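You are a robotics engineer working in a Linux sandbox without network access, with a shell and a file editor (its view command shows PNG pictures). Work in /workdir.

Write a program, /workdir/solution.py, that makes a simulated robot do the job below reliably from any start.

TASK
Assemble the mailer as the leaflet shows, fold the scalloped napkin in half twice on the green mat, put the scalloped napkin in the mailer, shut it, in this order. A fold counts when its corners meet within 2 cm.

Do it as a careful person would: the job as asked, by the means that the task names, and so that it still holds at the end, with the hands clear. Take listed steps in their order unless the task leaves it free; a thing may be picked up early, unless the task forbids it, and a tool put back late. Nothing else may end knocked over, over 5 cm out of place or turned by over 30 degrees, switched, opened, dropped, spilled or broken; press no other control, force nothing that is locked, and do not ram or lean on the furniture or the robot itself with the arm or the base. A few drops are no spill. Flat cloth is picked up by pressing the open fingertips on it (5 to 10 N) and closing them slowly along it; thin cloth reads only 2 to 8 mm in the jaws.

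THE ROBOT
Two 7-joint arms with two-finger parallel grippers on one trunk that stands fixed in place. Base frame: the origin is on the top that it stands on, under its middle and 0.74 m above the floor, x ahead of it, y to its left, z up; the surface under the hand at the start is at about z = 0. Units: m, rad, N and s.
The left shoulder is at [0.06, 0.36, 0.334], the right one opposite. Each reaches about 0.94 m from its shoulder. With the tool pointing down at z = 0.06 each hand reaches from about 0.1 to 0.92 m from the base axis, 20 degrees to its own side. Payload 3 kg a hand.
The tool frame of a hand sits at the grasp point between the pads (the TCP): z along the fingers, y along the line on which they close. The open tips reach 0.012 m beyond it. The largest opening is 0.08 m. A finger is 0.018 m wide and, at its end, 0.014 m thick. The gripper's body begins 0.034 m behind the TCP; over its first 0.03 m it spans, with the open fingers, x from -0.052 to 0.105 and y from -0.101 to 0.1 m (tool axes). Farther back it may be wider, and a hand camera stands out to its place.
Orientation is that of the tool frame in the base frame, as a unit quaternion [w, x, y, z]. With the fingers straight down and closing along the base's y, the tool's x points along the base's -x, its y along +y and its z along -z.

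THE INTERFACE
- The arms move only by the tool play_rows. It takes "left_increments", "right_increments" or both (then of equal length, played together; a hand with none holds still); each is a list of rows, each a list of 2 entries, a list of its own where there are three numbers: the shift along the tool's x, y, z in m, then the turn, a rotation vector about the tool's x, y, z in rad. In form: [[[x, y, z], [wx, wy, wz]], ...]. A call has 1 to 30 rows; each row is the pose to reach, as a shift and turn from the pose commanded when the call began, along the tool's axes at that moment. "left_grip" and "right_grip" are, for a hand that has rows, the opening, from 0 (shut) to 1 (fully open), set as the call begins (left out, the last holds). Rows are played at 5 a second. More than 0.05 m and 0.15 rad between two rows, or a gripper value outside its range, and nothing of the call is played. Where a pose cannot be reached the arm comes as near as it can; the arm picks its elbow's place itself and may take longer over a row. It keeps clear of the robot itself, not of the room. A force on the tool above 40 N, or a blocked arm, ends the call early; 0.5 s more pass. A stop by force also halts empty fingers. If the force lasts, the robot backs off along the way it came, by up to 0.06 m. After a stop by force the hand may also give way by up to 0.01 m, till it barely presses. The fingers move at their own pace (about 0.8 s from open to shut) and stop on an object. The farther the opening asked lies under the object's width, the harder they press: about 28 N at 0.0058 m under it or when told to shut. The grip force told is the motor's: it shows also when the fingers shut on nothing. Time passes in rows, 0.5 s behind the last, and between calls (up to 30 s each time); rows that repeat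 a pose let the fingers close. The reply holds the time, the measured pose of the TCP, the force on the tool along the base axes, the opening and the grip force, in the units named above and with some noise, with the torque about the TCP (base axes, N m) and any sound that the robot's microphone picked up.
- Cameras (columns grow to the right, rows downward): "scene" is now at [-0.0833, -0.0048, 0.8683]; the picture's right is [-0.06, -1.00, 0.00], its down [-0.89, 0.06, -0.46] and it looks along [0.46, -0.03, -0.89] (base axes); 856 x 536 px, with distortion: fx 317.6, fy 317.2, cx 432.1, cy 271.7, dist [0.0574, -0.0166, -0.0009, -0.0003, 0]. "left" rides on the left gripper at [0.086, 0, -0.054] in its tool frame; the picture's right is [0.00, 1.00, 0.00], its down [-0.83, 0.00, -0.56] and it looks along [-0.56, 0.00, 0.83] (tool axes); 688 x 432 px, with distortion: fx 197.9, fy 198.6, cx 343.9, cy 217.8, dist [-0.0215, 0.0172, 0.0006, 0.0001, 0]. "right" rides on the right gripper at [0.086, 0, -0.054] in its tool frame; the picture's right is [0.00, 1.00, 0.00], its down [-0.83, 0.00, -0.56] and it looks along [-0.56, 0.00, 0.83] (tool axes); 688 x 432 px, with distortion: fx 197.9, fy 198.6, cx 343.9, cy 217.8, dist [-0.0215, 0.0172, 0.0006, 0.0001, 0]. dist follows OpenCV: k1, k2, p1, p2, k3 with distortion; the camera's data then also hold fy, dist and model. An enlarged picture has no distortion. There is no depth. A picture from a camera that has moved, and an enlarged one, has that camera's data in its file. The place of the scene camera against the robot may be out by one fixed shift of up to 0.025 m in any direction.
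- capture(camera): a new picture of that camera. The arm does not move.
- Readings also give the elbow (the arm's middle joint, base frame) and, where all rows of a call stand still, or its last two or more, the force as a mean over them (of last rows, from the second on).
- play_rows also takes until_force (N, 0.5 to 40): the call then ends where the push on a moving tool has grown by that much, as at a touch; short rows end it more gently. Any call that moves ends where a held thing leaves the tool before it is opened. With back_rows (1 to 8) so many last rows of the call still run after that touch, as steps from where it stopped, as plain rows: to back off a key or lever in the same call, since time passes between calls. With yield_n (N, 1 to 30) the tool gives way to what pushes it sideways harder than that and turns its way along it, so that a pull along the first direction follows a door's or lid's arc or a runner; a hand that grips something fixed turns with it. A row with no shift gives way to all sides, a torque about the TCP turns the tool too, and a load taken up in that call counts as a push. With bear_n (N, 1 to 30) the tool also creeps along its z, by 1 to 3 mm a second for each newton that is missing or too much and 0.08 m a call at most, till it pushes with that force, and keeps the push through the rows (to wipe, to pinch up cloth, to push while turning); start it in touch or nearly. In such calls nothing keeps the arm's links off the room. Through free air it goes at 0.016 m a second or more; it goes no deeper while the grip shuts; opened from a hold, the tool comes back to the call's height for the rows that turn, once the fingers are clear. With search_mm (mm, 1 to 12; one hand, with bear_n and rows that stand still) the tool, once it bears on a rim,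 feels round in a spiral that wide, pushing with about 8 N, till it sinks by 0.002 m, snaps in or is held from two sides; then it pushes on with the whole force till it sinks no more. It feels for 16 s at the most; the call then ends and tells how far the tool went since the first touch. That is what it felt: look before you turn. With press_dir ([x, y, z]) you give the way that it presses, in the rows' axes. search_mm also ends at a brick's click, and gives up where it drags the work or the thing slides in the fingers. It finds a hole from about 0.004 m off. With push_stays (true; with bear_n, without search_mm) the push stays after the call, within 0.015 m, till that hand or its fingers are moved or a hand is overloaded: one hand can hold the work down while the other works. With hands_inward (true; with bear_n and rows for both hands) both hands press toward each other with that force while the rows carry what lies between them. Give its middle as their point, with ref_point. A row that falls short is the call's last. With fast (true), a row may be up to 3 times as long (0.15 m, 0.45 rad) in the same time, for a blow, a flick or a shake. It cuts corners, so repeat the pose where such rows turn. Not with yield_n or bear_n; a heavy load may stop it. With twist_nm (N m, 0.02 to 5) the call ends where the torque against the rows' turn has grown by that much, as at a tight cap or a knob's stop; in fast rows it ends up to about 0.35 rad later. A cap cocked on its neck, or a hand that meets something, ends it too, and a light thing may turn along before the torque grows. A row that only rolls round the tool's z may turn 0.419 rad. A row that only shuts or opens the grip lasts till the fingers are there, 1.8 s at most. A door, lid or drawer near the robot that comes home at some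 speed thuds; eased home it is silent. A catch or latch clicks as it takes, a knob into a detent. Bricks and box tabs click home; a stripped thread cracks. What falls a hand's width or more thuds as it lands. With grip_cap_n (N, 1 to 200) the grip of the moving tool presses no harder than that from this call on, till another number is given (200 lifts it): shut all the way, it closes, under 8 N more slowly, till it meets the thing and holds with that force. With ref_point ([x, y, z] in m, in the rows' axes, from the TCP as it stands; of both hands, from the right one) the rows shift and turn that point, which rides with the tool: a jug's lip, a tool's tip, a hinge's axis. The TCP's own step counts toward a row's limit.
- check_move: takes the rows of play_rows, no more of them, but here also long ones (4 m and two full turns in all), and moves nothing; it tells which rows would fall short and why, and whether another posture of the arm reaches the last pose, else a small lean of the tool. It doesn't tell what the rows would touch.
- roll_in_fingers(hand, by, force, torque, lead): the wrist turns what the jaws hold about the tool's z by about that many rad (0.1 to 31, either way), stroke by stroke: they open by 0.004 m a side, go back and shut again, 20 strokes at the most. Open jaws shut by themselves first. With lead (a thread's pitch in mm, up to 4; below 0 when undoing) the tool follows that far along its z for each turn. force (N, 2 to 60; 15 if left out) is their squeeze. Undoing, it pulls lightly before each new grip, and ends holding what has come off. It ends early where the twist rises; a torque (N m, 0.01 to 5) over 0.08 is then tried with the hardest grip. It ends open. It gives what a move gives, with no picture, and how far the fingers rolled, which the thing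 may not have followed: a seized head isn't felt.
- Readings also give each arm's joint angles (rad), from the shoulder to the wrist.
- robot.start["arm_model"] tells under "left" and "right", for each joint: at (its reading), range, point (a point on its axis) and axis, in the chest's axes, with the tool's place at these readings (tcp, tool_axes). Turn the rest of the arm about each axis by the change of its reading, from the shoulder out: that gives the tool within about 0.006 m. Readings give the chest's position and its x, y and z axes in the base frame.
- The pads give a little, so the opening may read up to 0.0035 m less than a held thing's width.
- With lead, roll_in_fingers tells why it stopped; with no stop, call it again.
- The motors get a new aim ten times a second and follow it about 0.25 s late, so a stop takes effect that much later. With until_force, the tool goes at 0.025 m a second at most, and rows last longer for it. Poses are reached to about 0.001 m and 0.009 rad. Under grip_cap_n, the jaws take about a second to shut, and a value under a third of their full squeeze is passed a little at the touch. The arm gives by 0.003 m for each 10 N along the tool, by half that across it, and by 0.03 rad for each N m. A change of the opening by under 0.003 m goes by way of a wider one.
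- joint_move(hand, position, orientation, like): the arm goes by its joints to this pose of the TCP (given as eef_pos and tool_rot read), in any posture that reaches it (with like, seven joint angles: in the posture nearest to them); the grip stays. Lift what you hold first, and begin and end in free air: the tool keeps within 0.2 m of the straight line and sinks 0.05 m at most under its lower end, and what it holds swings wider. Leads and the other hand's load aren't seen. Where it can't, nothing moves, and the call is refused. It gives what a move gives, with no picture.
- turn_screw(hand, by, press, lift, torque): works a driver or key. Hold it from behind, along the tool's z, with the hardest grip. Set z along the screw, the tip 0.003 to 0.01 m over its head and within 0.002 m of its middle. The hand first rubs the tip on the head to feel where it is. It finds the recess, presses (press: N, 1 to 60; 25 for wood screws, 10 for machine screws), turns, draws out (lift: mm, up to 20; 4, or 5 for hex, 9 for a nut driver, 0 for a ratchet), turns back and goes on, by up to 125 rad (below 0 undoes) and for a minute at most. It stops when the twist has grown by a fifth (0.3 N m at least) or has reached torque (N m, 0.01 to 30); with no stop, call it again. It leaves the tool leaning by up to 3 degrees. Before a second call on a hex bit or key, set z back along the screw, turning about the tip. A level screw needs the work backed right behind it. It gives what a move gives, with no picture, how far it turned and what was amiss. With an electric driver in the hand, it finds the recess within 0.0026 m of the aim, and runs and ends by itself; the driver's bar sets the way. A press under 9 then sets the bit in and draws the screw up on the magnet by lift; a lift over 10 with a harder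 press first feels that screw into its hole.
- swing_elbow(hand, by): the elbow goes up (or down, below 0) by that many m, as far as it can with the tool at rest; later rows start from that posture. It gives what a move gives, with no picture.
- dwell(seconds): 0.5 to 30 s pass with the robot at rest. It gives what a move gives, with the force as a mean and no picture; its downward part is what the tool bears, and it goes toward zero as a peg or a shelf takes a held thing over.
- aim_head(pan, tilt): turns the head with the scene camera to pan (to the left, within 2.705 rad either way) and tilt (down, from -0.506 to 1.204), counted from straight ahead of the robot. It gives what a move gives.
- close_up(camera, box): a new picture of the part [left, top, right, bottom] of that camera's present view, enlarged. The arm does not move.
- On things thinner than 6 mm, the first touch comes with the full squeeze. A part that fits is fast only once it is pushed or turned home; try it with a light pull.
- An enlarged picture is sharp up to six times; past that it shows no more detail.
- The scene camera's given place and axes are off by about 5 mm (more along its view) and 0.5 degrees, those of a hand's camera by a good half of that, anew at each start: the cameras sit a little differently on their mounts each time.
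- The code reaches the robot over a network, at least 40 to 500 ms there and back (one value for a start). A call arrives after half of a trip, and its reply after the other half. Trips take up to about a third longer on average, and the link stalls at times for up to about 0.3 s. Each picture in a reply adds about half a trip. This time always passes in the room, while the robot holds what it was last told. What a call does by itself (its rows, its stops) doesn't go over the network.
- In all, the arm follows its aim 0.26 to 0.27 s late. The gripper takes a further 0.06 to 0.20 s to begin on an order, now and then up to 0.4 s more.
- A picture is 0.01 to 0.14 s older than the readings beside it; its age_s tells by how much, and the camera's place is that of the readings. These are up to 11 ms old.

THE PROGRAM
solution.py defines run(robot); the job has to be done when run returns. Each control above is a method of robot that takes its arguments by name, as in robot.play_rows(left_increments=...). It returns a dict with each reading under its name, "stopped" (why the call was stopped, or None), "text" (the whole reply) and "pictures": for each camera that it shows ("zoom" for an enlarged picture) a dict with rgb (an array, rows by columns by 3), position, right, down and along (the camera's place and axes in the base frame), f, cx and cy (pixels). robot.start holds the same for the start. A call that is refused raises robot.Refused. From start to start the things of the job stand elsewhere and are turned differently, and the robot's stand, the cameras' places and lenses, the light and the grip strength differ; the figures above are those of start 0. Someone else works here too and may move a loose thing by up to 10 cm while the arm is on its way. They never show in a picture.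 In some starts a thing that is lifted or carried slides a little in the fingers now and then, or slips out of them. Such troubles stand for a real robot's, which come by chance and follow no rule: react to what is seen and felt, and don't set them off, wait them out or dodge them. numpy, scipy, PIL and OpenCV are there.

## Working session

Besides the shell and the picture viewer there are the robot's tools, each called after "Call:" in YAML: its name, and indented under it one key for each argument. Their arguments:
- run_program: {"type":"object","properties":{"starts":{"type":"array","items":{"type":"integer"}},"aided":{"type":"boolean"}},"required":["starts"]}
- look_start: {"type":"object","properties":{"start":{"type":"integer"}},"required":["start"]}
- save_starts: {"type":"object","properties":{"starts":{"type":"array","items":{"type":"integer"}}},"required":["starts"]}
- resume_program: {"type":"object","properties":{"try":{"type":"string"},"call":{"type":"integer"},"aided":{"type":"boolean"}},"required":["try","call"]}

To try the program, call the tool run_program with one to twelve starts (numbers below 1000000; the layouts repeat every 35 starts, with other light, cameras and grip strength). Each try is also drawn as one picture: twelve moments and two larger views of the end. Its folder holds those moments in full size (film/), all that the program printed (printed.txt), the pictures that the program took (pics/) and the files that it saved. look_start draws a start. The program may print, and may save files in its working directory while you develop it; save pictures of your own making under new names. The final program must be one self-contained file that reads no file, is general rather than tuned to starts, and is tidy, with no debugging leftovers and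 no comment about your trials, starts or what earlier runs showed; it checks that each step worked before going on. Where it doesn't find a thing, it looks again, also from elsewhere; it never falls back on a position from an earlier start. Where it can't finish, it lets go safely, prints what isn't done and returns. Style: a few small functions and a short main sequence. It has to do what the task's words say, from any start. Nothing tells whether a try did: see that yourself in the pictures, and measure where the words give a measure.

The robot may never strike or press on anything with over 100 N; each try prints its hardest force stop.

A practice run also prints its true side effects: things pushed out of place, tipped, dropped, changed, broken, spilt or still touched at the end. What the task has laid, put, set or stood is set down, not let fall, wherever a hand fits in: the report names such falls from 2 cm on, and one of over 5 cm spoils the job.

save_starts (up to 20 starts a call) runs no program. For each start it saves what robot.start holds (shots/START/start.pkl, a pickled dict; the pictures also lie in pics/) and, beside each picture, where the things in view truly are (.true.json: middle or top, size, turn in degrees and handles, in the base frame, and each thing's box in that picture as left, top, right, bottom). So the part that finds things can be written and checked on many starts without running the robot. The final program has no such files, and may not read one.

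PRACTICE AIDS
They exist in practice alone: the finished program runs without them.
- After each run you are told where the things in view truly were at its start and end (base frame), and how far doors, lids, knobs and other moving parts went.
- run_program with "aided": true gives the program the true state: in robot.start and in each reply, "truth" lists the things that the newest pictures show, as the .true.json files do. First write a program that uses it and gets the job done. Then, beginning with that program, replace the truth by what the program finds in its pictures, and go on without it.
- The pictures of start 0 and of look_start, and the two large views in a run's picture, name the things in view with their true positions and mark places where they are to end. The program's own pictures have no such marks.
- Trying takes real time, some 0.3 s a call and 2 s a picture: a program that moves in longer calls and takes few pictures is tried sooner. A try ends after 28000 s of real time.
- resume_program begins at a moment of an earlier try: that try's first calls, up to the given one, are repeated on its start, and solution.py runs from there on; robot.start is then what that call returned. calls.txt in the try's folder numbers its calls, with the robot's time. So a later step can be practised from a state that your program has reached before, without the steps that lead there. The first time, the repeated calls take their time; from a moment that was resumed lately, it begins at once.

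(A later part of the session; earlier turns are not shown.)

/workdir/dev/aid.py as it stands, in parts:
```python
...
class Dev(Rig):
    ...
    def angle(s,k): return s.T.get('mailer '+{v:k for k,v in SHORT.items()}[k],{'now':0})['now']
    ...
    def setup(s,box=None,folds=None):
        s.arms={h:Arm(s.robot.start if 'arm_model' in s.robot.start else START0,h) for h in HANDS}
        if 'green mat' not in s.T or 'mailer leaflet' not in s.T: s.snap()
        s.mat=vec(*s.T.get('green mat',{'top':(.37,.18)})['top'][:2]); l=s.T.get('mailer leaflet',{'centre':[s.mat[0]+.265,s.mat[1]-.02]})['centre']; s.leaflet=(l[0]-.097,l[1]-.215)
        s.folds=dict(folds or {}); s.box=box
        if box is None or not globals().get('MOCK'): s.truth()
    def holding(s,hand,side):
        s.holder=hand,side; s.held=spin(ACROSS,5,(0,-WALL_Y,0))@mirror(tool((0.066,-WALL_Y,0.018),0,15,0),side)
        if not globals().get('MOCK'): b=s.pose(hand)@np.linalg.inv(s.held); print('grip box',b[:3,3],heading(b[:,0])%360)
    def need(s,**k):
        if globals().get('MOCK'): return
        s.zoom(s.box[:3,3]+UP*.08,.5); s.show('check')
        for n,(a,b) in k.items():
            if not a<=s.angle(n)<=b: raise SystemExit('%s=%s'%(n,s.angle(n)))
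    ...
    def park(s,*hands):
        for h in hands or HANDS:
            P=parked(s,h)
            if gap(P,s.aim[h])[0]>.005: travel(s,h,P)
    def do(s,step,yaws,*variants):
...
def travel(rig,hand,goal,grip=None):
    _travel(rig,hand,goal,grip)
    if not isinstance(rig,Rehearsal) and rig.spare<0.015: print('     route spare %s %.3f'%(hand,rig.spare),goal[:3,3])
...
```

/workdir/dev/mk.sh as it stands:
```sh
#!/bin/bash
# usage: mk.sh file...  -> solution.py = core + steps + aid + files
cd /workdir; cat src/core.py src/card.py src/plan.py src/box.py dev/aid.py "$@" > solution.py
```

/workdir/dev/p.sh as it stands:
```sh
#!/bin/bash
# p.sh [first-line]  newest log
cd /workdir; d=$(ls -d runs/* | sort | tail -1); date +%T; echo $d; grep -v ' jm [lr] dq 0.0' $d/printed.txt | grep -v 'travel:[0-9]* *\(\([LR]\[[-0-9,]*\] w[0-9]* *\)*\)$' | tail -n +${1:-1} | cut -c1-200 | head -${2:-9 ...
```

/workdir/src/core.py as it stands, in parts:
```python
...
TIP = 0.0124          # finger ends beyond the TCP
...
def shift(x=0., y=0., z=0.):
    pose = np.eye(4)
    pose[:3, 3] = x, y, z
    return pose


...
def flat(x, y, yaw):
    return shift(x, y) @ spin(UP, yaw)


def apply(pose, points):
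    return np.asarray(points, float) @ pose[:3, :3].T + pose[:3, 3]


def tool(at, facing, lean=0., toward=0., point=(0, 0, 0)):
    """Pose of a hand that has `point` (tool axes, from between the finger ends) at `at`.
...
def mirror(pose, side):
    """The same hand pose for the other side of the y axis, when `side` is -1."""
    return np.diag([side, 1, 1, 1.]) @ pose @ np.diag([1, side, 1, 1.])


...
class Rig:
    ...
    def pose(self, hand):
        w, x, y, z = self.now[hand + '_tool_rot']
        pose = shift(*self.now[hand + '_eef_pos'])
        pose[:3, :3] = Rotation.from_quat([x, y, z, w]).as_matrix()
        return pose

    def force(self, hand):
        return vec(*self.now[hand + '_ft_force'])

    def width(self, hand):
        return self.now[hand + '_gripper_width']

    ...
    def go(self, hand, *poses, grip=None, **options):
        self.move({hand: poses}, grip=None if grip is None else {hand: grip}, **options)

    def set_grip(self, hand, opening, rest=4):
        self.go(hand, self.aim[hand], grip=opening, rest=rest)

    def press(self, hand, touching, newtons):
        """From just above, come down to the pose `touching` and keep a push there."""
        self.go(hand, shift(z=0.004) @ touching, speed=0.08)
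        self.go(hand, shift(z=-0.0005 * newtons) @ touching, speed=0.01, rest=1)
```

Call:
resume_program:
  try: "043_start12"
  call: 207
  aided: true

```text
start 12: the program crashed; ended at 598 s after 46 calls; force stops 0; side effects: post box front is still touched; picture: runs/044_start12/film.png
truly, at the start (base frame, m): mailer middle [0.408, -0.252, 0.002], turned 174.0 degrees; scalloped napkin middle [0.366, 0.179, 0.003], its own corners [[0.237, 0.301, 0.004], [0.243, 0.056, 0.004], [0.49, 0.061, 0.004], [0.484, 0.305, 0.004]], 100% lying open; green mat top [0.37, 0.18, 0.003], turned -90.0 degrees; mailer inside top [0.408, -0.256, 0.003], turned 174.0 degrees; mailer leaflet middle [0.639, 0.206, 0.133], turned -88.0 degrees; mailer left outer wall middle [0.53, -0.265, 0.002], turned to 0.0 degrees (shut 90.0, open 0.0); mailer back wall middle [0.396, -0.362, 0.002], turned to -0.0 degrees (shut 90.0, open 0.0); mailer left wall top middle [0.557, -0.269, 0.002], turned to 0.0 degrees (shut 90.0, open 0.0); mailer front wall middle [0.421, -0.142, 0.002], turned to 0.0 degrees (shut 90.0, open 0.0); mailer left back ear middle [0.529, -0.375, 0.002], turned to 0.0 degrees (shut 90.0, open 0.0); mailer left inner wall middle [0.584, -0.271, 0.002], turned to 0.0 degrees (shut 90.0, open 0.0); mailer left front ear middle [0.553, -0.158, 0.002], turned to -0.0 degrees (shut 90.0, open 0.0); mailer right outer wall middle [0.287, -0.238, 0.002], turned to 0.0 degrees (shut 90.0, open 0.0); mailer right wall top middle [0.259, -0.235, 0.002], turned to 0.0 degrees (shut 90.0, open 0.0); mailer right back ear middle [0.263, -0.346, 0.002], turned to 0.0 degrees (shut 90.0, open 0.0); mailer right front ear middle [0.287, -0.128,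 0.002], turned to -0.0 degrees (shut 90.0, open 0.0)
truly, at the end (base frame, m): mailer middle [0.492, -0.204, 0.002], turned -80.0 degrees; scalloped napkin middle [0.366, 0.179, 0.003], its own corners [[0.237, 0.301, 0.004], [0.243, 0.056, 0.004], [0.49, 0.061, 0.004], [0.484, 0.305, 0.004]], 100% lying open; green mat top [0.37, 0.18, 0.003], turned -90.0 degrees; mailer inside top [0.495, -0.203, 0.003], turned -80.0 degrees; mailer left front ear middle [0.426, -0.119, 0.028], turned to 89.7 degrees (shut 90.0, open 0.0); mailer right wall top middle [0.508, -0.297, 0.051], turned to 69.7 degrees (shut 90.0, open 0.0); mailer right front ear middle [0.459, -0.306, 0.028], turned to 89.7 degrees (shut 90.0, open 0.0); mailer front wall middle [0.404, -0.219, 0.025], turned to 84.9 degrees (shut 90.0, open 0.0); mailer right inner wall middle [0.508, -0.294, 0.028], turned to 108.3 degrees (shut 90.0, open 0.0); mailer right outer wall middle [0.509, -0.301, 0.026], turned to 89.7 degrees (shut 90.0, open 0.0); mailer left inner wall middle [0.475, -0.114, 0.027], turned to 97.9 degrees (shut 90.0, open 0.0); mailer left outer wall middle [0.474, -0.107, 0.026], turned to 89.4 degrees (shut 90.0, open 0.0); mailer left wall top middle [0.475, -0.11, 0.05], turned to 81.1 degrees (shut 90.0, open 0.0); mailer right back ear middle [0.557, -0.289, 0.027], turned to 89.7 degrees (shut 90.0, open 0.0); mailer left back ear middle [0.523, -0.101, 0.027], turned to 89.6 degrees (shut 90.0, open 0.0); mailer right lid wing middle [0.595, -0.291, 0.14], turned to -1.1 degrees (shut 90.0, open 0.0)
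truly, parts that move: mailer left outer wall turns from 90 (shut) to 0 (open) degrees: 0 at the start, 0 to 90.6 on the way, 89.4 at the end; mailer back wall turns from 90 (shut) to 0 (open) degrees: -0 at the start, -0 to 86 on the way, 86 at the end; mailer left wall top turns from 90 (shut) to 0 (open) degrees: 0 at the start, 0 to 81.1 on the way, 81.1 at the end; mailer front wall turns from 90 (shut) to 0 (open) degrees: 0 at the start, 0 to 89.2 on the way, 84.9 at the end; mailer left back ear turns from 90 (shut) to 0 (open) degrees: 0 at the start, 0 to 90.5 on the way, 89.6 at the end; mailer left inner wall turns from 90 (shut) to 0 (open) degrees: 0 at the start, 0 to 100.6 on the way, 97.9 at the end; mailer left front ear turns from 90 (shut) to 0 (open) degrees: -0 at the start, -0 to 90 on the way, 89.7 at the end; mailer right outer wall turns from 90 (shut) to 0 (open) degrees: 0 at the start, 0 to 91.3 on the way, 89.7 at the end
== fold_ears ('right', 1) spare [0.0442] None []
#2 498s travel:7 M=(491,-203,2,-80,0) F=85 B=85 lfe=90 rfe=79 rbe=74 lo=90 lt=81 li=98 lid=8
#3 502s jm r dq 0.00 
#4 503s travel:10
#5 505s travel:7 L[0,0,0] w50
#6 508s jm l dq 0.02 
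#7 509s travel:10 lbe=90 L[0,0,0] w50
#8 511s take_fron:9
#9 513s take_fron:13 L[0,0,0] w3
#10 515s hold_fron:2 M=(491,-204,2,-80,0) L[-1,2,10] w3
#11 517s travel:7 L[0,1,8] w3 R[0,0,-1] w0
#12 521s jm r dq 0.03 
#13 523s travel:10 L[0,1,7] w3 R[0,0,0] w0
#14 526s fold_ear:20 rfe=156 L[1,-1,8] w3
#15 530s fold_ear:21 L[0,0,6] w3
#16 533s fold_ear:22 rfe=91 L[-1,0,7] w3
#17 534s fold_ear:23 L[-1,2,9] w3
#18 537s travel:7 L[0,0,7] w3 R[0,0,0] w0
#19 538s jm r dq 0.08 
#20 540s travel:10 L[0,-1,6] w3 R[0,0,0] w0
#21 544s fold_ear:20 M=(495,-199,2,-77,0) rbe=150 L[2,0,7] w3 R[-3,-1,0] w0
#22 548s fold_ear:21 L[3,0,6] w3 R[-2,-1,-2] w0
#23 551s fold_ear:22 M=(491,-204,2,-80,0) rbe=88 L[0,0,8] w3
#24 552s fold_ear:23 L[0,0,7] w3
== close_side ('right', 1) spare [0.0352] None []
#25 554s hold_fron:2 L[1,1,6] w3
#26 556s jm r dq 0.01 
#27 557s travel:10 L[-1,1,8] w3 R[-1,0,0] w0
#28 560s close_sid:20 M=(491,-202,18,-80,9)
#29 562s close_sid:21 M=(490,-196,12,-79,6) ro=6 rt=6 ri=6 L[-2,8,-1] w3 R[2,-8,2] w0
#30 565s close_sid:22 M=(492,-201,2,-79,0) ro=20 rt=9 ri=8 L[-3,4,8] w3 R[1,-3,1] w0
#31 570s close_sid:23 M=(493,-202,2,-79,0) ro=49 L[-1,3,9] w3 R[0,-2,1] w0
#32 572s close_sid:24 ro=85 rt=6 ri=6 L[0,2,6] w3 R[0,-1,1] w50
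#33 575s close_sid:25 M=(493,-201,2,-79,0) rfe=104 rbe=104 ro=91 rt=50 ri=12 L[0,2,5] w3 R[0,-4,1] w49
#34 576s close_sid:26 rfe=91 rbe=90 rt=68 L[1,2,5] w3 R[-1,1,6] w50
#35 579s close_sid:27 rfe=94 rbe=93 rt=87 ri=33 L[1,3,7] w3 R[1,0,6] w36
#36 580s close_sid:29 M=(493,-204,2,-79,0) rfe=89 rbe=90 ro=88 rt=96 ri=39 L[3,-5,6] w3 R[-2,6,2] w26
#37 582s close_sid:30 M=(492,-203,2,-79,0) rfe=91 ro=90 ri=62 L[1,-1,5] w3 R[-1,-2,2] w15
#38 584s close_sid:32 rfe=89 ro=88 rt=91 ri=49 L[-1,0,5] w3 R[0,3,2] w27
#39 586s close_sid:29 M=(492,-205,2,-80,0) rt=93 ri=63 L[0,-1,5] w3 R[-1,3,1] w27
#40 588s close_sid:30 M=(492,-203,2,-80,0) ro=90 rt=70 ri=110 L[-1,3,7] w3 R[2,-4,2] w9
#41 590s close_sid:32 M=(492,-204,2,-80,0) L[-2,1,8] w3 R[-1,0,0] w27
#42 592s press_sid:3 L[-2,2,8] w3
#43 593s press_sid:4 L[1,-2,5] w3
#44 596s press_sid:4 ri=108 L[0,0,5] w3 R[-8,-5,21] w27
#45 598s press_sid:5 L[-1,0,6] w3
#46 598s check
rt=69.7
```

```bash
cd /workdir; dev/p.sh 1 130
```

```text
17:13:14
runs/044_start12
== fold_ears ('right', 1) spare [0.0442] None []
#2 498s travel:7 M=(491,-203,2,-80,0) F=85 B=85 lfe=90 rfe=79 rbe=74 lo=90 lt=81 li=98 lid=8
#7 509s travel:10 lbe=90 L[0,0,0] w50
#8 511s take_fron:9
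#9 513s take_fron:13 L[0,0,0] w3
#10 515s hold_fron:2 M=(491,-204,2,-80,0) L[-1,2,10] w3
#14 526s fold_ear:20 rfe=156 L[1,-1,8] w3
#15 530s fold_ear:21 L[0,0,6] w3
#16 533s fold_ear:22 rfe=91 L[-1,0,7] w3
#17 534s fold_ear:23 L[-1,2,9] w3
#21 544s fold_ear:20 M=(495,-199,2,-77,0) rbe=150 L[2,0,7] w3 R[-3,-1,0] w0
#22 548s fold_ear:21 L[3,0,6] w3 R[-2,-1,-2] w0
#23 551s fold_ear:22 M=(491,-204,2,-80,0) rbe=88 L[0,0,8] w3
#24 552s fold_ear:23 L[0,0,7] w3
== close_side ('right', 1) spare [0.0352] None []
#25 554s hold_fron:2 L[1,1,6] w3
#28 560s close_sid:20 M=(491,-202,18,-80,9)
#29 562s close_sid:21 M=(490,-196,12,-79,6) ro=6 rt=6 ri=6 L[-2,8,-1] w3 R[2,-8,2] w0
#30 565s close_sid:22 M=(492,-201,2,-79,0) ro=20 rt=9 ri=8 L[-3,4,8] w3 R[1,-3,1] w0
#31 570s close_sid:23 M=(493,-202,2,-79,0) ro=49 L[-1,3,9] w3 R[0,-2,1] w0
#32 572s close_sid:24 ro=85 rt=6 ri=6 L[0,2,6] w3 R[0,-1,1] w50
#33 575s close_sid:25 M=(493,-201,2,-79,0) rfe=104 rbe=104 ro=91 rt=50 ri=12 L[0,2,5] w3 R[0,-4,1] w49
#34 576s close_sid:26 rfe=91 rbe=90 rt=68 L[1,2,5] w3 R[-1,1,6] w50
#35 579s close_sid:27 rfe=94 rbe=93 rt=87 ri=33 L[1,3,7] w3 R[1,0,6] w36
#36 580s close_sid:29 M=(493,-204,2,-79,0) rfe=89 rbe=90 ro=88 rt=96 ri=39 L[3,-5,6] w3 R[-2,6,2] w26
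#37 582s close_sid:30 M=(492,-203,2,-79,0) rfe=91 ro=90 ri=62 L[1,-1,5] w3 R[-1,-2,2] w15
#38 584s close_sid:32 rfe=89 ro=88 rt=91 ri=49 L[-1,0,5] w3 R[0,3,2] w27
#39 586s close_sid:29 M=(492,-205,2,-80,0) rt=93 ri=63 L[0,-1,5] w3 R[-1,3,1] w27
#40 588s close_sid:30 M=(492,-203,2,-80,0) ro=90 rt=70 ri=110 L[-1,3,7] w3 R[2,-4,2] w9
#41 590s close_sid:32 M=(492,-204,2,-80,0) L[-2,1,8] w3 R[-1,0,0] w27
#42 592s press_sid:3 L[-2,2,8] w3
#43 593s press_sid:4 L[1,-2,5] w3
#44 596s press_sid:4 ri=108 L[0,0,5] w3 R[-8,-5,21] w27
#45 598s press_sid:5 L[-1,0,6] w3
#46 598s check
rt=69.7
```

```bash
cd /workdir; tail -3 runs/044_start12/calls.txt
cat > dev/f6.py <<'E'
@guarded
def run(robot):
    F={'front':85,'back':86,'lid':8}; F.update({(n,s):90 for n in('outer','top','inner','front ear','back ear') for s in(1,-1)})
    r=Dev(robot); r.setup(flat(.492,-.204,280),F); r.holding('left',-1)
    hand,side='right',1
    def P(x,z,lean=0,toward=0): return r.box@mirror(tool((x,-0.046,z),-90,lean,toward),side)
    def ok(tag):
        print('   ',tag,[r.angle(k) for k in('ro','rt','ri')],'tip',apply(np.linalg.inv(r.box)@r.pose(hand),(0,0,TIP)),r.width(hand)); return 'click' in r.now.get('text','') or MOCK_
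    def attempt():
        r.go(hand,P(.1085,.058),speed=.05)
        for n in (10,20,28):
            r.go(hand,P(.1085,.0536-.0005*n),speed=.01,rest=1)
            if ok('narrow %d'%n): return
        r.go(hand,P(.1085,.06),P(.095,.06),P(.095,.022),speed=.05); r.set_grip(hand,0); ok('pinch')
        r.go(hand,P(.095,.009),speed=.01,rest=1)
        if ok('pinch push'): return
        r.go(hand,P(.095,.02),speed=.02); r.set_grip(hand,.02); r.go(hand,P(.095,.012),speed=.02); r.set_grip(hand,.008); ok('light')
        for z in (.004,-.002,-.007):
            r.go(hand,P(.095,z),speed=.01,rest=1)
            if ok('palm %.3f'%z): return
    attempt()
    r.go(hand,shift(z=.012)@r.aim[hand],speed=.03); r.set_grip(hand,.027); r.go(hand,shift(z=.075-r.aim[hand][2,3]+TIP)@r.aim[hand],speed=.08); ok('end')
    r.do(fold_wing,(240,320),('right',1,45),('right',1,38)); r.need(rw=(45,100))
    r.do(fold_wing,(110,200),('right',-1,45),('right',-1,38)); r.need(lw=(45,100))
    r.do(fold_tuck,(110,280),('right',1),('right',-1),('left',1)); r.need(tk=(45,100))
    r.do(shut_lid,(260,280),(55,1),(55,-1),(65,1))
    r.park(); r.need()
MOCK_=globals().get('MOCK')
E
dev/mk.sh dev/f6.py; cat dev/t.py | head -30; timeout 500 python3 dev/t.py 12 2>&1 | tail -15
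```

```text
251 595.8 s play_rows
252 597.5 s play_rows
253 597.9 s close_up
"""t.py start... : run solution.py on the mock"""
import sys,io,contextlib; sys.path[:0]=['/workdir','/workdir/dev']
import solution,mock
for st in sys.argv[1:]:
    r=mock.Mock(int(st)); solution.MOCK=r
    o=io.StringIO()
    try:
        with contextlib.redirect_stdout(o): solution.run(r)
    finally: print(*[l for l in o.getvalue().split('\n') if l and l[0]!='#'],sep='\n')
    print(st,r.mat[:2],'%.0fs %d calls'%(r.t,r.calls),*['%s %s %s;'%p for p in r.problems()])
    narrow 10 [0.0, 0.0, 0] tip [ 0.1085 -0.046   0.0486] 0.08
    narrow 20 [0.0, 0.0, 0] tip [ 0.1085 -0.046   0.0436] 0.08
    narrow 28 [0.0, 0.0, 0] tip [ 0.1085 -0.046   0.0396] 0.08
    pinch [0.0, 0.0, 0] tip [ 0.095 -0.046  0.022] 0.002
    pinch push [0.0, 0.0, 0] tip [ 0.095 -0.046  0.009] 0.002
    light [0.0, 0.0, 0] tip [ 0.095 -0.046  0.012] 0.008
    palm 0.004 [0.0, 0.0, 0] tip [ 0.095 -0.046  0.004] 0.008
    palm -0.002 [0.0, 0.0, 0] tip [ 0.095 -0.046 -0.002] 0.008
    palm -0.007 [0.0, 0.0, 0] tip [ 0.095 -0.046 -0.007] 0.008
    end [0.0, 0.0, 0] tip [ 0.095 -0.046  0.075] 0.026999999999999996
== fold_wing ('right', 1, 38) spare [-0.0066  0.04  ] ('left', -1) [([0.49, -0.26], 280)]
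== fold_wing ('right', -1, 45) spare [-0.0842  0.04  ] ('left', -1) [([0.4, -0.23], 150)]
== fold_tuck ('left', 1) spare [0.0834] None []
== shut_lid (65, 1) spare [-0.5357  0.04  ] ('left', -1) [([0.34, -0.11], 280)]
12 [0.37 0.18] 255s 110 calls fold_wing:8 r joint5 0.02; travel:7 l reach -0.041; travel:10 l joint4 0.048; fold_wing:8 r joint7 0.041; travel:7 l joint6 0.02; travel:7 l joint5 0.02; tuck_in:14 arms wrist/bulge 0.02; let_up:2 arms wrist/bulge 0.019;
```

```bash
cd /workdir; sed -i 's/P(.095,.009)/P(.095,.011)/' dev/f6.py; dev/mk.sh dev/f6.py
```

```text
(no output)
```

Call:
resume_program:
  try: "044_start12"
  call: 253
  aided: true

```text
start 12: the program ran to its end; ended at 612 s after 8 calls; force stops 2, the hardest at 46 N; side effects: post box front is still touched; post box right inner is still touched; picture: runs/045_start12/film.png
truly, at the start (base frame, m): mailer middle [0.408, -0.252, 0.002], turned 174.0 degrees; scalloped napkin middle [0.366, 0.179, 0.003], its own corners [[0.237, 0.301, 0.004], [0.243, 0.056, 0.004], [0.49, 0.061, 0.004], [0.484, 0.305, 0.004]], 100% lying open; green mat top [0.37, 0.18, 0.003], turned -90.0 degrees; mailer inside top [0.408, -0.256, 0.003], turned 174.0 degrees; mailer leaflet middle [0.639, 0.206, 0.133], turned -88.0 degrees; mailer left outer wall middle [0.53, -0.265, 0.002], turned to 0.0 degrees (shut 90.0, open 0.0); mailer back wall middle [0.396, -0.362, 0.002], turned to -0.0 degrees (shut 90.0, open 0.0); mailer left wall top middle [0.557, -0.269, 0.002], turned to 0.0 degrees (shut 90.0, open 0.0); mailer front wall middle [0.421, -0.142, 0.002], turned to 0.0 degrees (shut 90.0, open 0.0); mailer left back ear middle [0.529, -0.375, 0.002], turned to 0.0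 degrees (shut 90.0, open 0.0); mailer left inner wall middle [0.584, -0.271, 0.002], turned to 0.0 degrees (shut 90.0, open 0.0); mailer left front ear middle [0.553, -0.158, 0.002], turned to -0.0 degrees (shut 90.0, open 0.0); mailer right outer wall middle [0.287, -0.238, 0.002], turned to 0.0 degrees (shut 90.0, open 0.0); mailer right wall top middle [0.259, -0.235, 0.002], turned to 0.0 degrees (shut 90.0, open 0.0); mailer right back ear middle [0.263, -0.346, 0.002], turned to 0.0 degrees (shut 90.0, open 0.0); mailer right front ear middle [0.287, -0.128, 0.002], turned to -0.0 degrees (shut 90.0, open 0.0)
truly, at the end (base frame, m): mailer middle [0.493, -0.205, 0.002], turned -80.0 degrees; scalloped napkin middle [0.366, 0.179, 0.003], its own corners [[0.237, 0.301, 0.004], [0.243, 0.056, 0.004], [0.49, 0.061, 0.004], [0.484, 0.305, 0.004]], 100% lying open; green mat top [0.37, 0.18, 0.003], turned -90.0 degrees; mailer inside top [0.497, -0.204, 0.003], turned -80.0 degrees; mailer right front ear middle [0.462, -0.306, 0.027], turned to 91.7 degrees (shut 90.0, open 0.0); mailer right inner wall middle [0.511, -0.302, 0.049], turned to 62.0 degrees (shut 90.0, open 0.0); mailer right wall top middle [0.516, -0.327, 0.044], turned to 59.1 degrees (shut 90.0, open 0.0); mailer right outer wall middle [0.514, -0.315, 0.021], turned to 55.5 degrees (shut 90.0, open 0.0); mailer front wall middle [0.407, -0.221, 0.025], turned to 85.9 degrees (shut 90.0, open 0.0); mailer left inner wall middle [0.477, -0.115, 0.027], turned to 97.9 degrees (shut 90.0, open 0.0); mailer left outer wall middle [0.475, -0.108, 0.026], turned to 89.5 degrees (shut 90.0, open 0.0); mailer left wall top middle [0.476, -0.111, 0.05], turned to 81.1 degrees (shut 90.0, open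 0.0); mailer right back ear middle [0.559, -0.291, 0.027], turned to 87.8 degrees (shut 90.0, open 0.0); mailer right lid wing middle [0.596, -0.292, 0.14], turned to -1.1 degrees (shut 90.0, open 0.0); mailer back wall middle [0.58, -0.189, 0.026], turned to 86.5 degrees (shut 90.0, open 0.0); mailer lid middle [0.577, -0.189, 0.134], turned to 6.5 degrees (shut 90.0, open 0.0)
truly, parts that move: mailer left outer wall turns from 90 (shut) to 0 (open) degrees: 0 at the start, 0 to 89.5 on the way, 89.5 at the end; mailer back wall turns from 90 (shut) to 0 (open) degrees: -0 at the start, -0 to 86.5 on the way, 86.5 at the end; mailer left wall top turns from 90 (shut) to 0 (open) degrees: 0 at the start, 0 to 81.1 on the way, 81.1 at the end; mailer front wall turns from 90 (shut) to 0 (open) degrees: 0 at the start, 0 to 86 on the way, 85.9 at the end; mailer left back ear turns from 90 (shut) to 0 (open) degrees: 0 at the start, 0 to 89.8 on the way, 89.6 at the end; mailer left inner wall turns from 90 (shut) to 0 (open) degrees: 0 at the start, 0 to 98.1 on the way, 97.9 at the end; mailer left front ear turns from 90 (shut) to 0 (open) degrees: -0 at the start, -0 to 89.9 on the way, 89.6 at the end; mailer right outer wall turns from 90 (shut) to 0 (open) degrees: 0 at the start, 0 to 91.3 on the way, 55.5 at the end
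grip box [ 0.4928 -0.2039 -0.001 ] 280.2985169855201
#2 601s attempt:1 M=(493,-204,2,-79,0) F=85 lfe=90 rfe=90 lbe=90 rbe=87 lo=90 lt=81 li=98 ro=45 rt=65 ri=52 L[1,-1,1] w3
#3 603s attempt:3 M=(493,-204,2,-80,0) rt=68 ri=55 L[2,-1,0] w3 R[-4,1,9] w27
    narrow 10 [44.9, 67.6, 54.7] tip [ 0.1075 -0.046   0.0524] 0.0268
#4 605s attempt:3 M=(494,-204,2,-79,0) rfe=92 rt=65 ri=58 L[2,-2,-1] w3 R[-8,-1,19] w27
    narrow 20 [45.8, 64.6, 58.4] tip [ 0.107  -0.0455  0.0512] 0.0268
#5 606s attempt:3 rt=61 ri=62 L[3,-2,-1] w3 R[-11,2,29] w27
    narrow 28 [46.2, 61.4, 61.8] tip [ 0.1072 -0.0454  0.0507] 0.0273
#6 609s attempt:5 M=(493,-204,2,-79,0) ro=56 R[-1,0,6] w27
     !! stopped in row 9 (right hand): the force on the tool passed its limit at 46 N (the readings are from after the stop); the commanded pose is now the measured one
#7 610s attempt:5 M=(493,-205,2,-80,0) L[2,-3,2] w3 R[0,5,7] w27
#8 612s attempt:5 rt=59 L[-1,0,5] w3 R[-2,0,6] w27
     !! stopped in row 4 (right hand): the force on the tool passed its limit at 45 N (the readings are from after the stop); the commanded pose is now the measured one
FAILED a move was stopped: stopped in row 4 (right hand): the force on the tool passed its limit at 45 N (the readings are from after the stop); the commanded pose is now the measured one
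```

```bash
cd /workdir; python3 - <<'E'
import json
for r in ('044','042'):
    L=[json.loads(l) for l in open(f'runs/{r}_start12/joints.jsonl')]
    for l in L[-12:]: print(r,l['clock'],l['right_gripper_width'],l['left_gripper_width'],l['right_gripper_force'],l['left_gripper_force'])
E
sed -n 245,249p runs/044_start12/calls.txt
```

```text
044 576.5 0.0504 0.0026 1.4 34.8
044 578.6 0.0363 0.0029 0.6 35.3
044 580.2 0.0264 0.0026 3.1 35.2
044 582.5 0.0147 0.0026 34.8 34.7
044 584.0 0.0269 0.0026 1.4 34.8
044 586.2 0.0271 0.0026 2.1 35.2
044 588.1 0.0091 0.0026 35.1 34.8
044 590.2 0.027 0.0026 0.1 34.6
044 592.1 0.027 0.0026 0.0 35.1
044 593.3 0.027 0.0026 0.0 35.1
044 595.8 0.0266 0.0026 0.0 34.7
044 597.5 0.0271 0.0026 0.0 35.4
042 449.9 0.0028 0.0363 34.8 0.3
042 451.2 0.0026 0.0367 35.3 2.7
042 452.8 0.0026 0.0252 34.8 5.6
042 454.1 0.0026 0.0249 35.1 3.3
042 456.5 0.0026 0.0144 35.1 35.0
042 458.7 0.0026 0.027 34.9 1.3
042 460.6 0.0026 0.027 34.5 1.4
042 461.8 0.0026 0.0269 35.1 2.0
042 464.5 0.0026 0.0092 34.9 34.8
042 466.2 0.0026 0.0091 35.0 35.1
042 469.0 0.0026 0.0299 35.2 0.1
042 470.9 0.0026 0.0299 35.6 0.0
245 584.0 s play_rows
246 586.2 s play_rows
247 588.1 s play_rows
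248 590.2 s play_rows
249 592.1 s play_rows
```

```bash
cd /workdir
cat > dev/f6.py <<'E'
@guarded
def run(robot):
    F={'front':85,'back':86,'lid':8}; F.update({(n,s):90 for n in('outer','top','inner','front ear','back ear') for s in(1,-1)})
    r=Dev(robot); r.setup(flat(.492,-.204,280),F); r.holding('left',-1)
    hand,side='right',1
    if globals().get('MOCK'): travel(r,hand,r.box@tool((.0935,-.046,.018),-90))
    def ok(tag):
        print('   ',tag,[r.angle(k) for k in('ro','rt','ri')],'tip',apply(np.linalg.inv(r.box)@r.pose(hand),(0,0,TIP)),r.width(hand),r.now.get(hand+'_gripper_force')); return 'click' in r.now.get('text','')
    def attempt():
        ok('start'); top=r.aim[hand]
        r.go(hand,top,grip=0,grip_cap_n=12,rest=3); ok('cap')
        for d in (.004,.008,.012,.016,.02,.024,.028):
            r.go(hand,shift(z=-d)@top,speed=.01,rest=1)
            if ok('down %.3f'%d) or r.force(hand)[2]>30: return
    try: attempt()
    except Failed as e: print(e)
    r.go(hand,shift(z=.008)@r.aim[hand],speed=.03,grip=.027,grip_cap_n=200,rest=2); r.go(hand,shift(z=.095-r.aim[hand][2,3]+TIP)@r.aim[hand],speed=.08); ok('end')
    r.do(fold_wing,(240,320),('right',1,45),('right',1,38)); r.need(rw=(45,100))
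    r.do(fold_wing,(110,200),('right',-1,45),('right',-1,38)); r.need(lw=(45,100))
    r.do(fold_tuck,(110,280),('right',1),('right',-1),('left',1)); r.need(tk=(45,100))
    r.do(shut_lid,(260,280),(55,1),(55,-1),(65,1))
    r.park(); r.need()
E
dev/mk.sh dev/f6.py; timeout 500 python3 dev/t.py 12 2>&1 | tail -3
```

```text
== fold_tuck ('left', 1) spare [0.0834] None []
== shut_lid (65, 1) spare [-0.5357  0.04  ] ('left', -1) [([0.34, -0.11], 280)]
12 [0.37 0.18] 239s 105 calls fold_wing:8 r joint5 0.02; travel:7 l reach -0.041; travel:10 l joint4 0.048; fold_wing:8 r joint7 0.041; travel:7 l joint6 0.02; travel:7 l joint5 0.02; tuck_in:14 arms wrist/bulge 0.02; let_up:2 arms wrist/bulge 0.019;
```

Call:
resume_program:
  try: "044_start12"
  call: 247
  aided: true

```text
start 12: the program crashed; ended at 736 s after 61 calls; force stops 0; side effects: post box flap is still touched; picture: runs/046_start12/film.png
truly, at the start (base frame, m): mailer middle [0.408, -0.252, 0.002], turned 174.0 degrees; scalloped napkin middle [0.366, 0.179, 0.003], its own corners [[0.237, 0.301, 0.004], [0.243, 0.056, 0.004], [0.49, 0.061, 0.004], [0.484, 0.305, 0.004]], 100% lying open; green mat top [0.37, 0.18, 0.003], turned -90.0 degrees; mailer inside top [0.408, -0.256, 0.003], turned 174.0 degrees; mailer leaflet middle [0.639, 0.206, 0.133], turned -88.0 degrees; mailer left outer wall middle [0.53, -0.265, 0.002], turned to 0.0 degrees (shut 90.0, open 0.0); mailer back wall middle [0.396, -0.362, 0.002], turned to -0.0 degrees (shut 90.0, open 0.0); mailer left wall top middle [0.557, -0.269, 0.002], turned to 0.0 degrees (shut 90.0, open 0.0); mailer front wall middle [0.421, -0.142, 0.002], turned to 0.0 degrees (shut 90.0, open 0.0); mailer left back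 ear middle [0.529, -0.375, 0.002], turned to 0.0 degrees (shut 90.0, open 0.0); mailer left inner wall middle [0.584, -0.271, 0.002], turned to 0.0 degrees (shut 90.0, open 0.0); mailer left front ear middle [0.553, -0.158, 0.002], turned to -0.0 degrees (shut 90.0, open 0.0); mailer right outer wall middle [0.287, -0.238, 0.002], turned to 0.0 degrees (shut 90.0, open 0.0); mailer right wall top middle [0.259, -0.235, 0.002], turned to 0.0 degrees (shut 90.0, open 0.0); mailer right back ear middle [0.263, -0.346, 0.002], turned to 0.0 degrees (shut 90.0, open 0.0); mailer right front ear middle [0.287, -0.128, 0.002], turned to -0.0 degrees (shut 90.0, open 0.0)
truly, at the end (base frame, m): mailer middle [0.286, -0.421, 0.082], turned 149.0 degrees; scalloped napkin middle [0.366, 0.179, 0.003], its own corners [[0.237, 0.301, 0.004], [0.243, 0.056, 0.004], [0.49, 0.061, 0.004], [0.484, 0.305, 0.004]], 100% lying open; green mat top [0.37, 0.18, 0.003], turned -90.0 degrees; mailer inside top [0.286, -0.421, 0.086], turned 149.0 degrees; mailer tuck flap middle [0.388, -0.253, 0.232], turned to 0.6 degrees (shut 90.0, open 0.0); mailer lid middle [0.335, -0.34, 0.205], turned to 10.0 degrees (shut 90.0, open 0.0); mailer right lid wing middle [0.259, -0.282, 0.191], turned to 61.5 degrees (shut 90.0, open 0.0); mailer left lid wing middle [0.422, -0.382, 0.192], turned to 59.3 degrees (shut 90.0, open 0.0); mailer back wall middle [0.281, -0.428, 0.173], turned to 86.0 degrees (shut 90.0, open 0.0); mailer right wall top middle [0.228, -0.332, 0.099], turned to 79.3 degrees (shut 90.0, open 0.0); mailer left wall top middle [0.391, -0.432, 0.099], turned to 81.2 degrees (shut 90.0, open 0.0); mailer right back ear middle [0.208, -0.366, 0.137], turned to 89.6 degrees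 (shut 90.0, open 0.0); mailer right inner wall middle [0.22, -0.353, 0.091], turned to 99.7 degrees (shut 90.0, open 0.0); mailer right outer wall middle [0.214, -0.35, 0.091], turned to 89.5 degrees (shut 90.0, open 0.0); mailer left outer wall middle [0.382, -0.453, 0.091], turned to 89.5 degrees (shut 90.0, open 0.0); mailer right front ear middle [0.227, -0.335, 0.045], turned to 89.7 degrees (shut 90.0, open 0.0)
truly, parts that move: mailer left outer wall turns from 90 (shut) to 0 (open) degrees: 0 at the start, 0 to 89.5 on the way, 89.5 at the end; mailer back wall turns from 90 (shut) to 0 (open) degrees: -0 at the start, -0 to 86 on the way, 86 at the end; mailer left wall top turns from 90 (shut) to 0 (open) degrees: 0 at the start, 0 to 81.2 on the way, 81.2 at the end; mailer front wall turns from 90 (shut) to 0 (open) degrees: 0 at the start, 0 to 86.3 on the way, 84.9 at the end; mailer left back ear turns from 90 (shut) to 0 (open) degrees: 0 at the start, 0 to 89.8 on the way, 89.6 at the end; mailer left inner wall turns from 90 (shut) to 0 (open) degrees: 0 at the start, 0 to 98.1 on the way, 97.8 at the end; mailer left front ear turns from 90 (shut) to 0 (open) degrees: -0 at the start, -0 to 89.9 on the way, 89.8 at the end; mailer right outer wall turns from 90 (shut) to 0 (open) degrees: 0 at the start, 0 to 91.3 on the way, 89.5 at the end
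, 38) spare [-0.0068  0.04  ] ('left', -1) [([0.49, -0.26], 280)]
#6 601s travel:7 L[0,1,6] w2
#7 603s jm r dq 0.00 
#8 604s travel:10 L[1,-2,5] w2
#9 607s slide_box:2 M=(490,-260,2,-80,0) L[2,0,6] w2 R[-2,0,-1] w28
#10 608s hold_fron:2 M=(490,-261,2,-80,0) L[-3,2,12] w2
#11 610s travel:7 L[-3,4,12] w3 R[0,0,1] w51
#12 614s jm r dq 0.01 
#13 615s travel:10 lid=6 L[1,-2,8] w3 R[0,0,0] w51
#14 617s fold_wing:6 M=(490,-262,2,-80,0) L[0,0,10] w3
#15 619s fold_wing:7 lid=8 L[-1,1,10] w3 R[1,-1,0] w3
#16 625s fold_wing:8 M=(491,-261,2,-80,1) rw=105 L[-2,1,9] w3 R[3,-2,0] w2
#17 629s fold_wing:9 L[-2,1,9] w3 R[2,-2,-1] w2
#18 631s fold_wing:10 M=(491,-261,2,-80,0) rw=60 L[-2,2,10] w3
#19 634s release:1 L[-1,1,9] w3 R[0,0,0] w30
#20 635s release:2 L[0,1,11] w3
#21 635s check
== fold_wing ('right', -1, 45) spare [-0.0862  0.04  ] ('left', -1) [([0.4, -0.23], 150)]
#22 644s jm r dq 0.02 
#23 645s travel:10 M=(491,-260,2,-79,0) L[-1,3,10] w3
#24 651s slide_box:2 M=(400,-230,2,150,0) L[0,1,5] w3
#25 652s let_go:3 L[0,1,6] w3
#26 655s release:1 M=(400,-229,2,150,0) L[0,0,0] w30
#27 657s release:2
#28 658s travel:7 lid=6 L[0,1,0] w50
#29 664s jm l dq 0.04 
#30 665s travel:10 rw=62 L[0,-1,0] w50
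#31 667s take_fron:9
#32 670s take_fron:13 L[0,1,0] w3
#33 671s hold_fron:2 M=(401,-228,2,151,0) L[0,-1,7] w3
#34 673s travel:7 L[-2,0,9] w3 R[0,0,0] w50
#35 677s jm r dq 0.01 
#36 678s travel:10 M=(402,-228,2,151,0) L[1,-1,8] w3 R[0,-1,0] w50
#37 680s fold_wing:6 L[-1,0,8] w3
#38 682s fold_wing:7 M=(402,-228,2,150,0) lid=8 L[-1,0,8] w3 R[0,1,0] w3
#39 686s fold_wing:8 M=(400,-228,2,150,0) lid=10 lw=105 L[-2,0,8] w3 R[2,-3,2] w2
#40 690s fold_wing:9 L[0,0,8] w3 R[2,-2,1] w2
#41 693s fold_wing:10 M=(401,-228,2,150,0) lw=60 L[-1,1,9] w3
#42 695s release:1 M=(402,-228,2,151,0) L[-1,1,8] w3 R[0,-1,1] w30
#43 697s release:2 L[0,1,8] w3
#44 697s check
== fold_tuck ('left', 1) spare [0.0639] None []
#45 699s let_go:3 M=(400,-228,2,150,0)
#46 701s release:1 L[0,0,-1] w29
#47 703s release:2
#48 705s travel:7
#49 710s jm r dq 0.00 
#50 711s travel:10
#51 714s travel:7 L[0,0,0] w60
#52 716s jm l dq 0.02 
#53 717s travel:10 L[0,0,1] w60
#54 719s fold_tuck:7
#55 721s fold_tuck:8 M=(401,-228,2,150,0) L[0,-1,0] w3
#56 725s fold_tuck:9 M=(254,-483,151,150,91) tk=7
#57 729s fold_tuck:10 M=(254,-484,151,150,91)
#58 732s fold_tuck:11 M=(270,-454,83,150,72) tk=-14 L[-1,0,1] w3
#59 734s release:1 M=(272,-451,84,150,73) tk=1 L[1,0,0] w30
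#60 736s release:2 M=(286,-421,82,149,69)
#61 736s check
tk=0.6
```

```bash
cd /workdir; head -14 runs/046_start12/printed.txt; grep -n "" runs/046_start12/calls.txt | sed -n '290,300p'; ls runs/046_start12/pics
```

```text
grip box [ 0.4917 -0.2027 -0.0005] 280.155435705486
    start [90.3, 70.0, 110.1] tip [ 0.0952 -0.046   0.0198] 0.0091 34.7
#2 591s attempt:2 M=(492,-203,2,-80,0) F=85 B=86 lfe=90 rfe=90 lbe=90 rbe=90 lo=89 lt=81 li=98 ro=90 rt=70 ri=110 L[-1,2,7] w2 R[1,-3,6] w9
    cap [90.2, 70.5, 109.6] tip [ 0.0952 -0.046   0.0197] 0.0092 11.3
#3 592s attempt:4 rt=80 ri=101 L[0,1,6] w2 R[-2,-4,14] w9
     !! heard: click, click
    down 0.004 [90.1, 79.8, 100.6] tip [ 0.0953 -0.0458  0.0181] 0.0093 12.2
#4 594s run:16 M=(492,-204,2,-80,0) L[0,-1,5] w2 R[0,0,0] w28
#5 596s run:16 L[0,0,6] w2
    end [89.5, 79.2, 99.8] tip [ 0.0926 -0.0461  0.0925] 0.0275 0.0
== fold_wing ('right', 1, 38) spare [-0.0068  0.04  ] ('left', -1) [([0.49, -0.26], 280)]
#6 601s travel:7 L[0,1,6] w2
#7 603s jm r dq 0.00 
#8 604s travel:10 L[1,-2,5] w2
290:290 696.9 s play_rows
291:291 697.4 s close_up
292:292 698.9 s play_rows
293:293 701.3 s play_rows
294:294 702.8 s play_rows
295:295 704.9 s play_rows
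296:296 710.0 s joint_move
297:297 711.1 s play_rows
298:298 713.6 s play_rows
299:299 716.3 s joint_move
300:300 717.4 s play_rows
306_scene.json
306_scene.png
327_zoom.json
327_zoom.png
352_zoom.json
352_zoom.png
370_zoom.json
370_zoom.png
```

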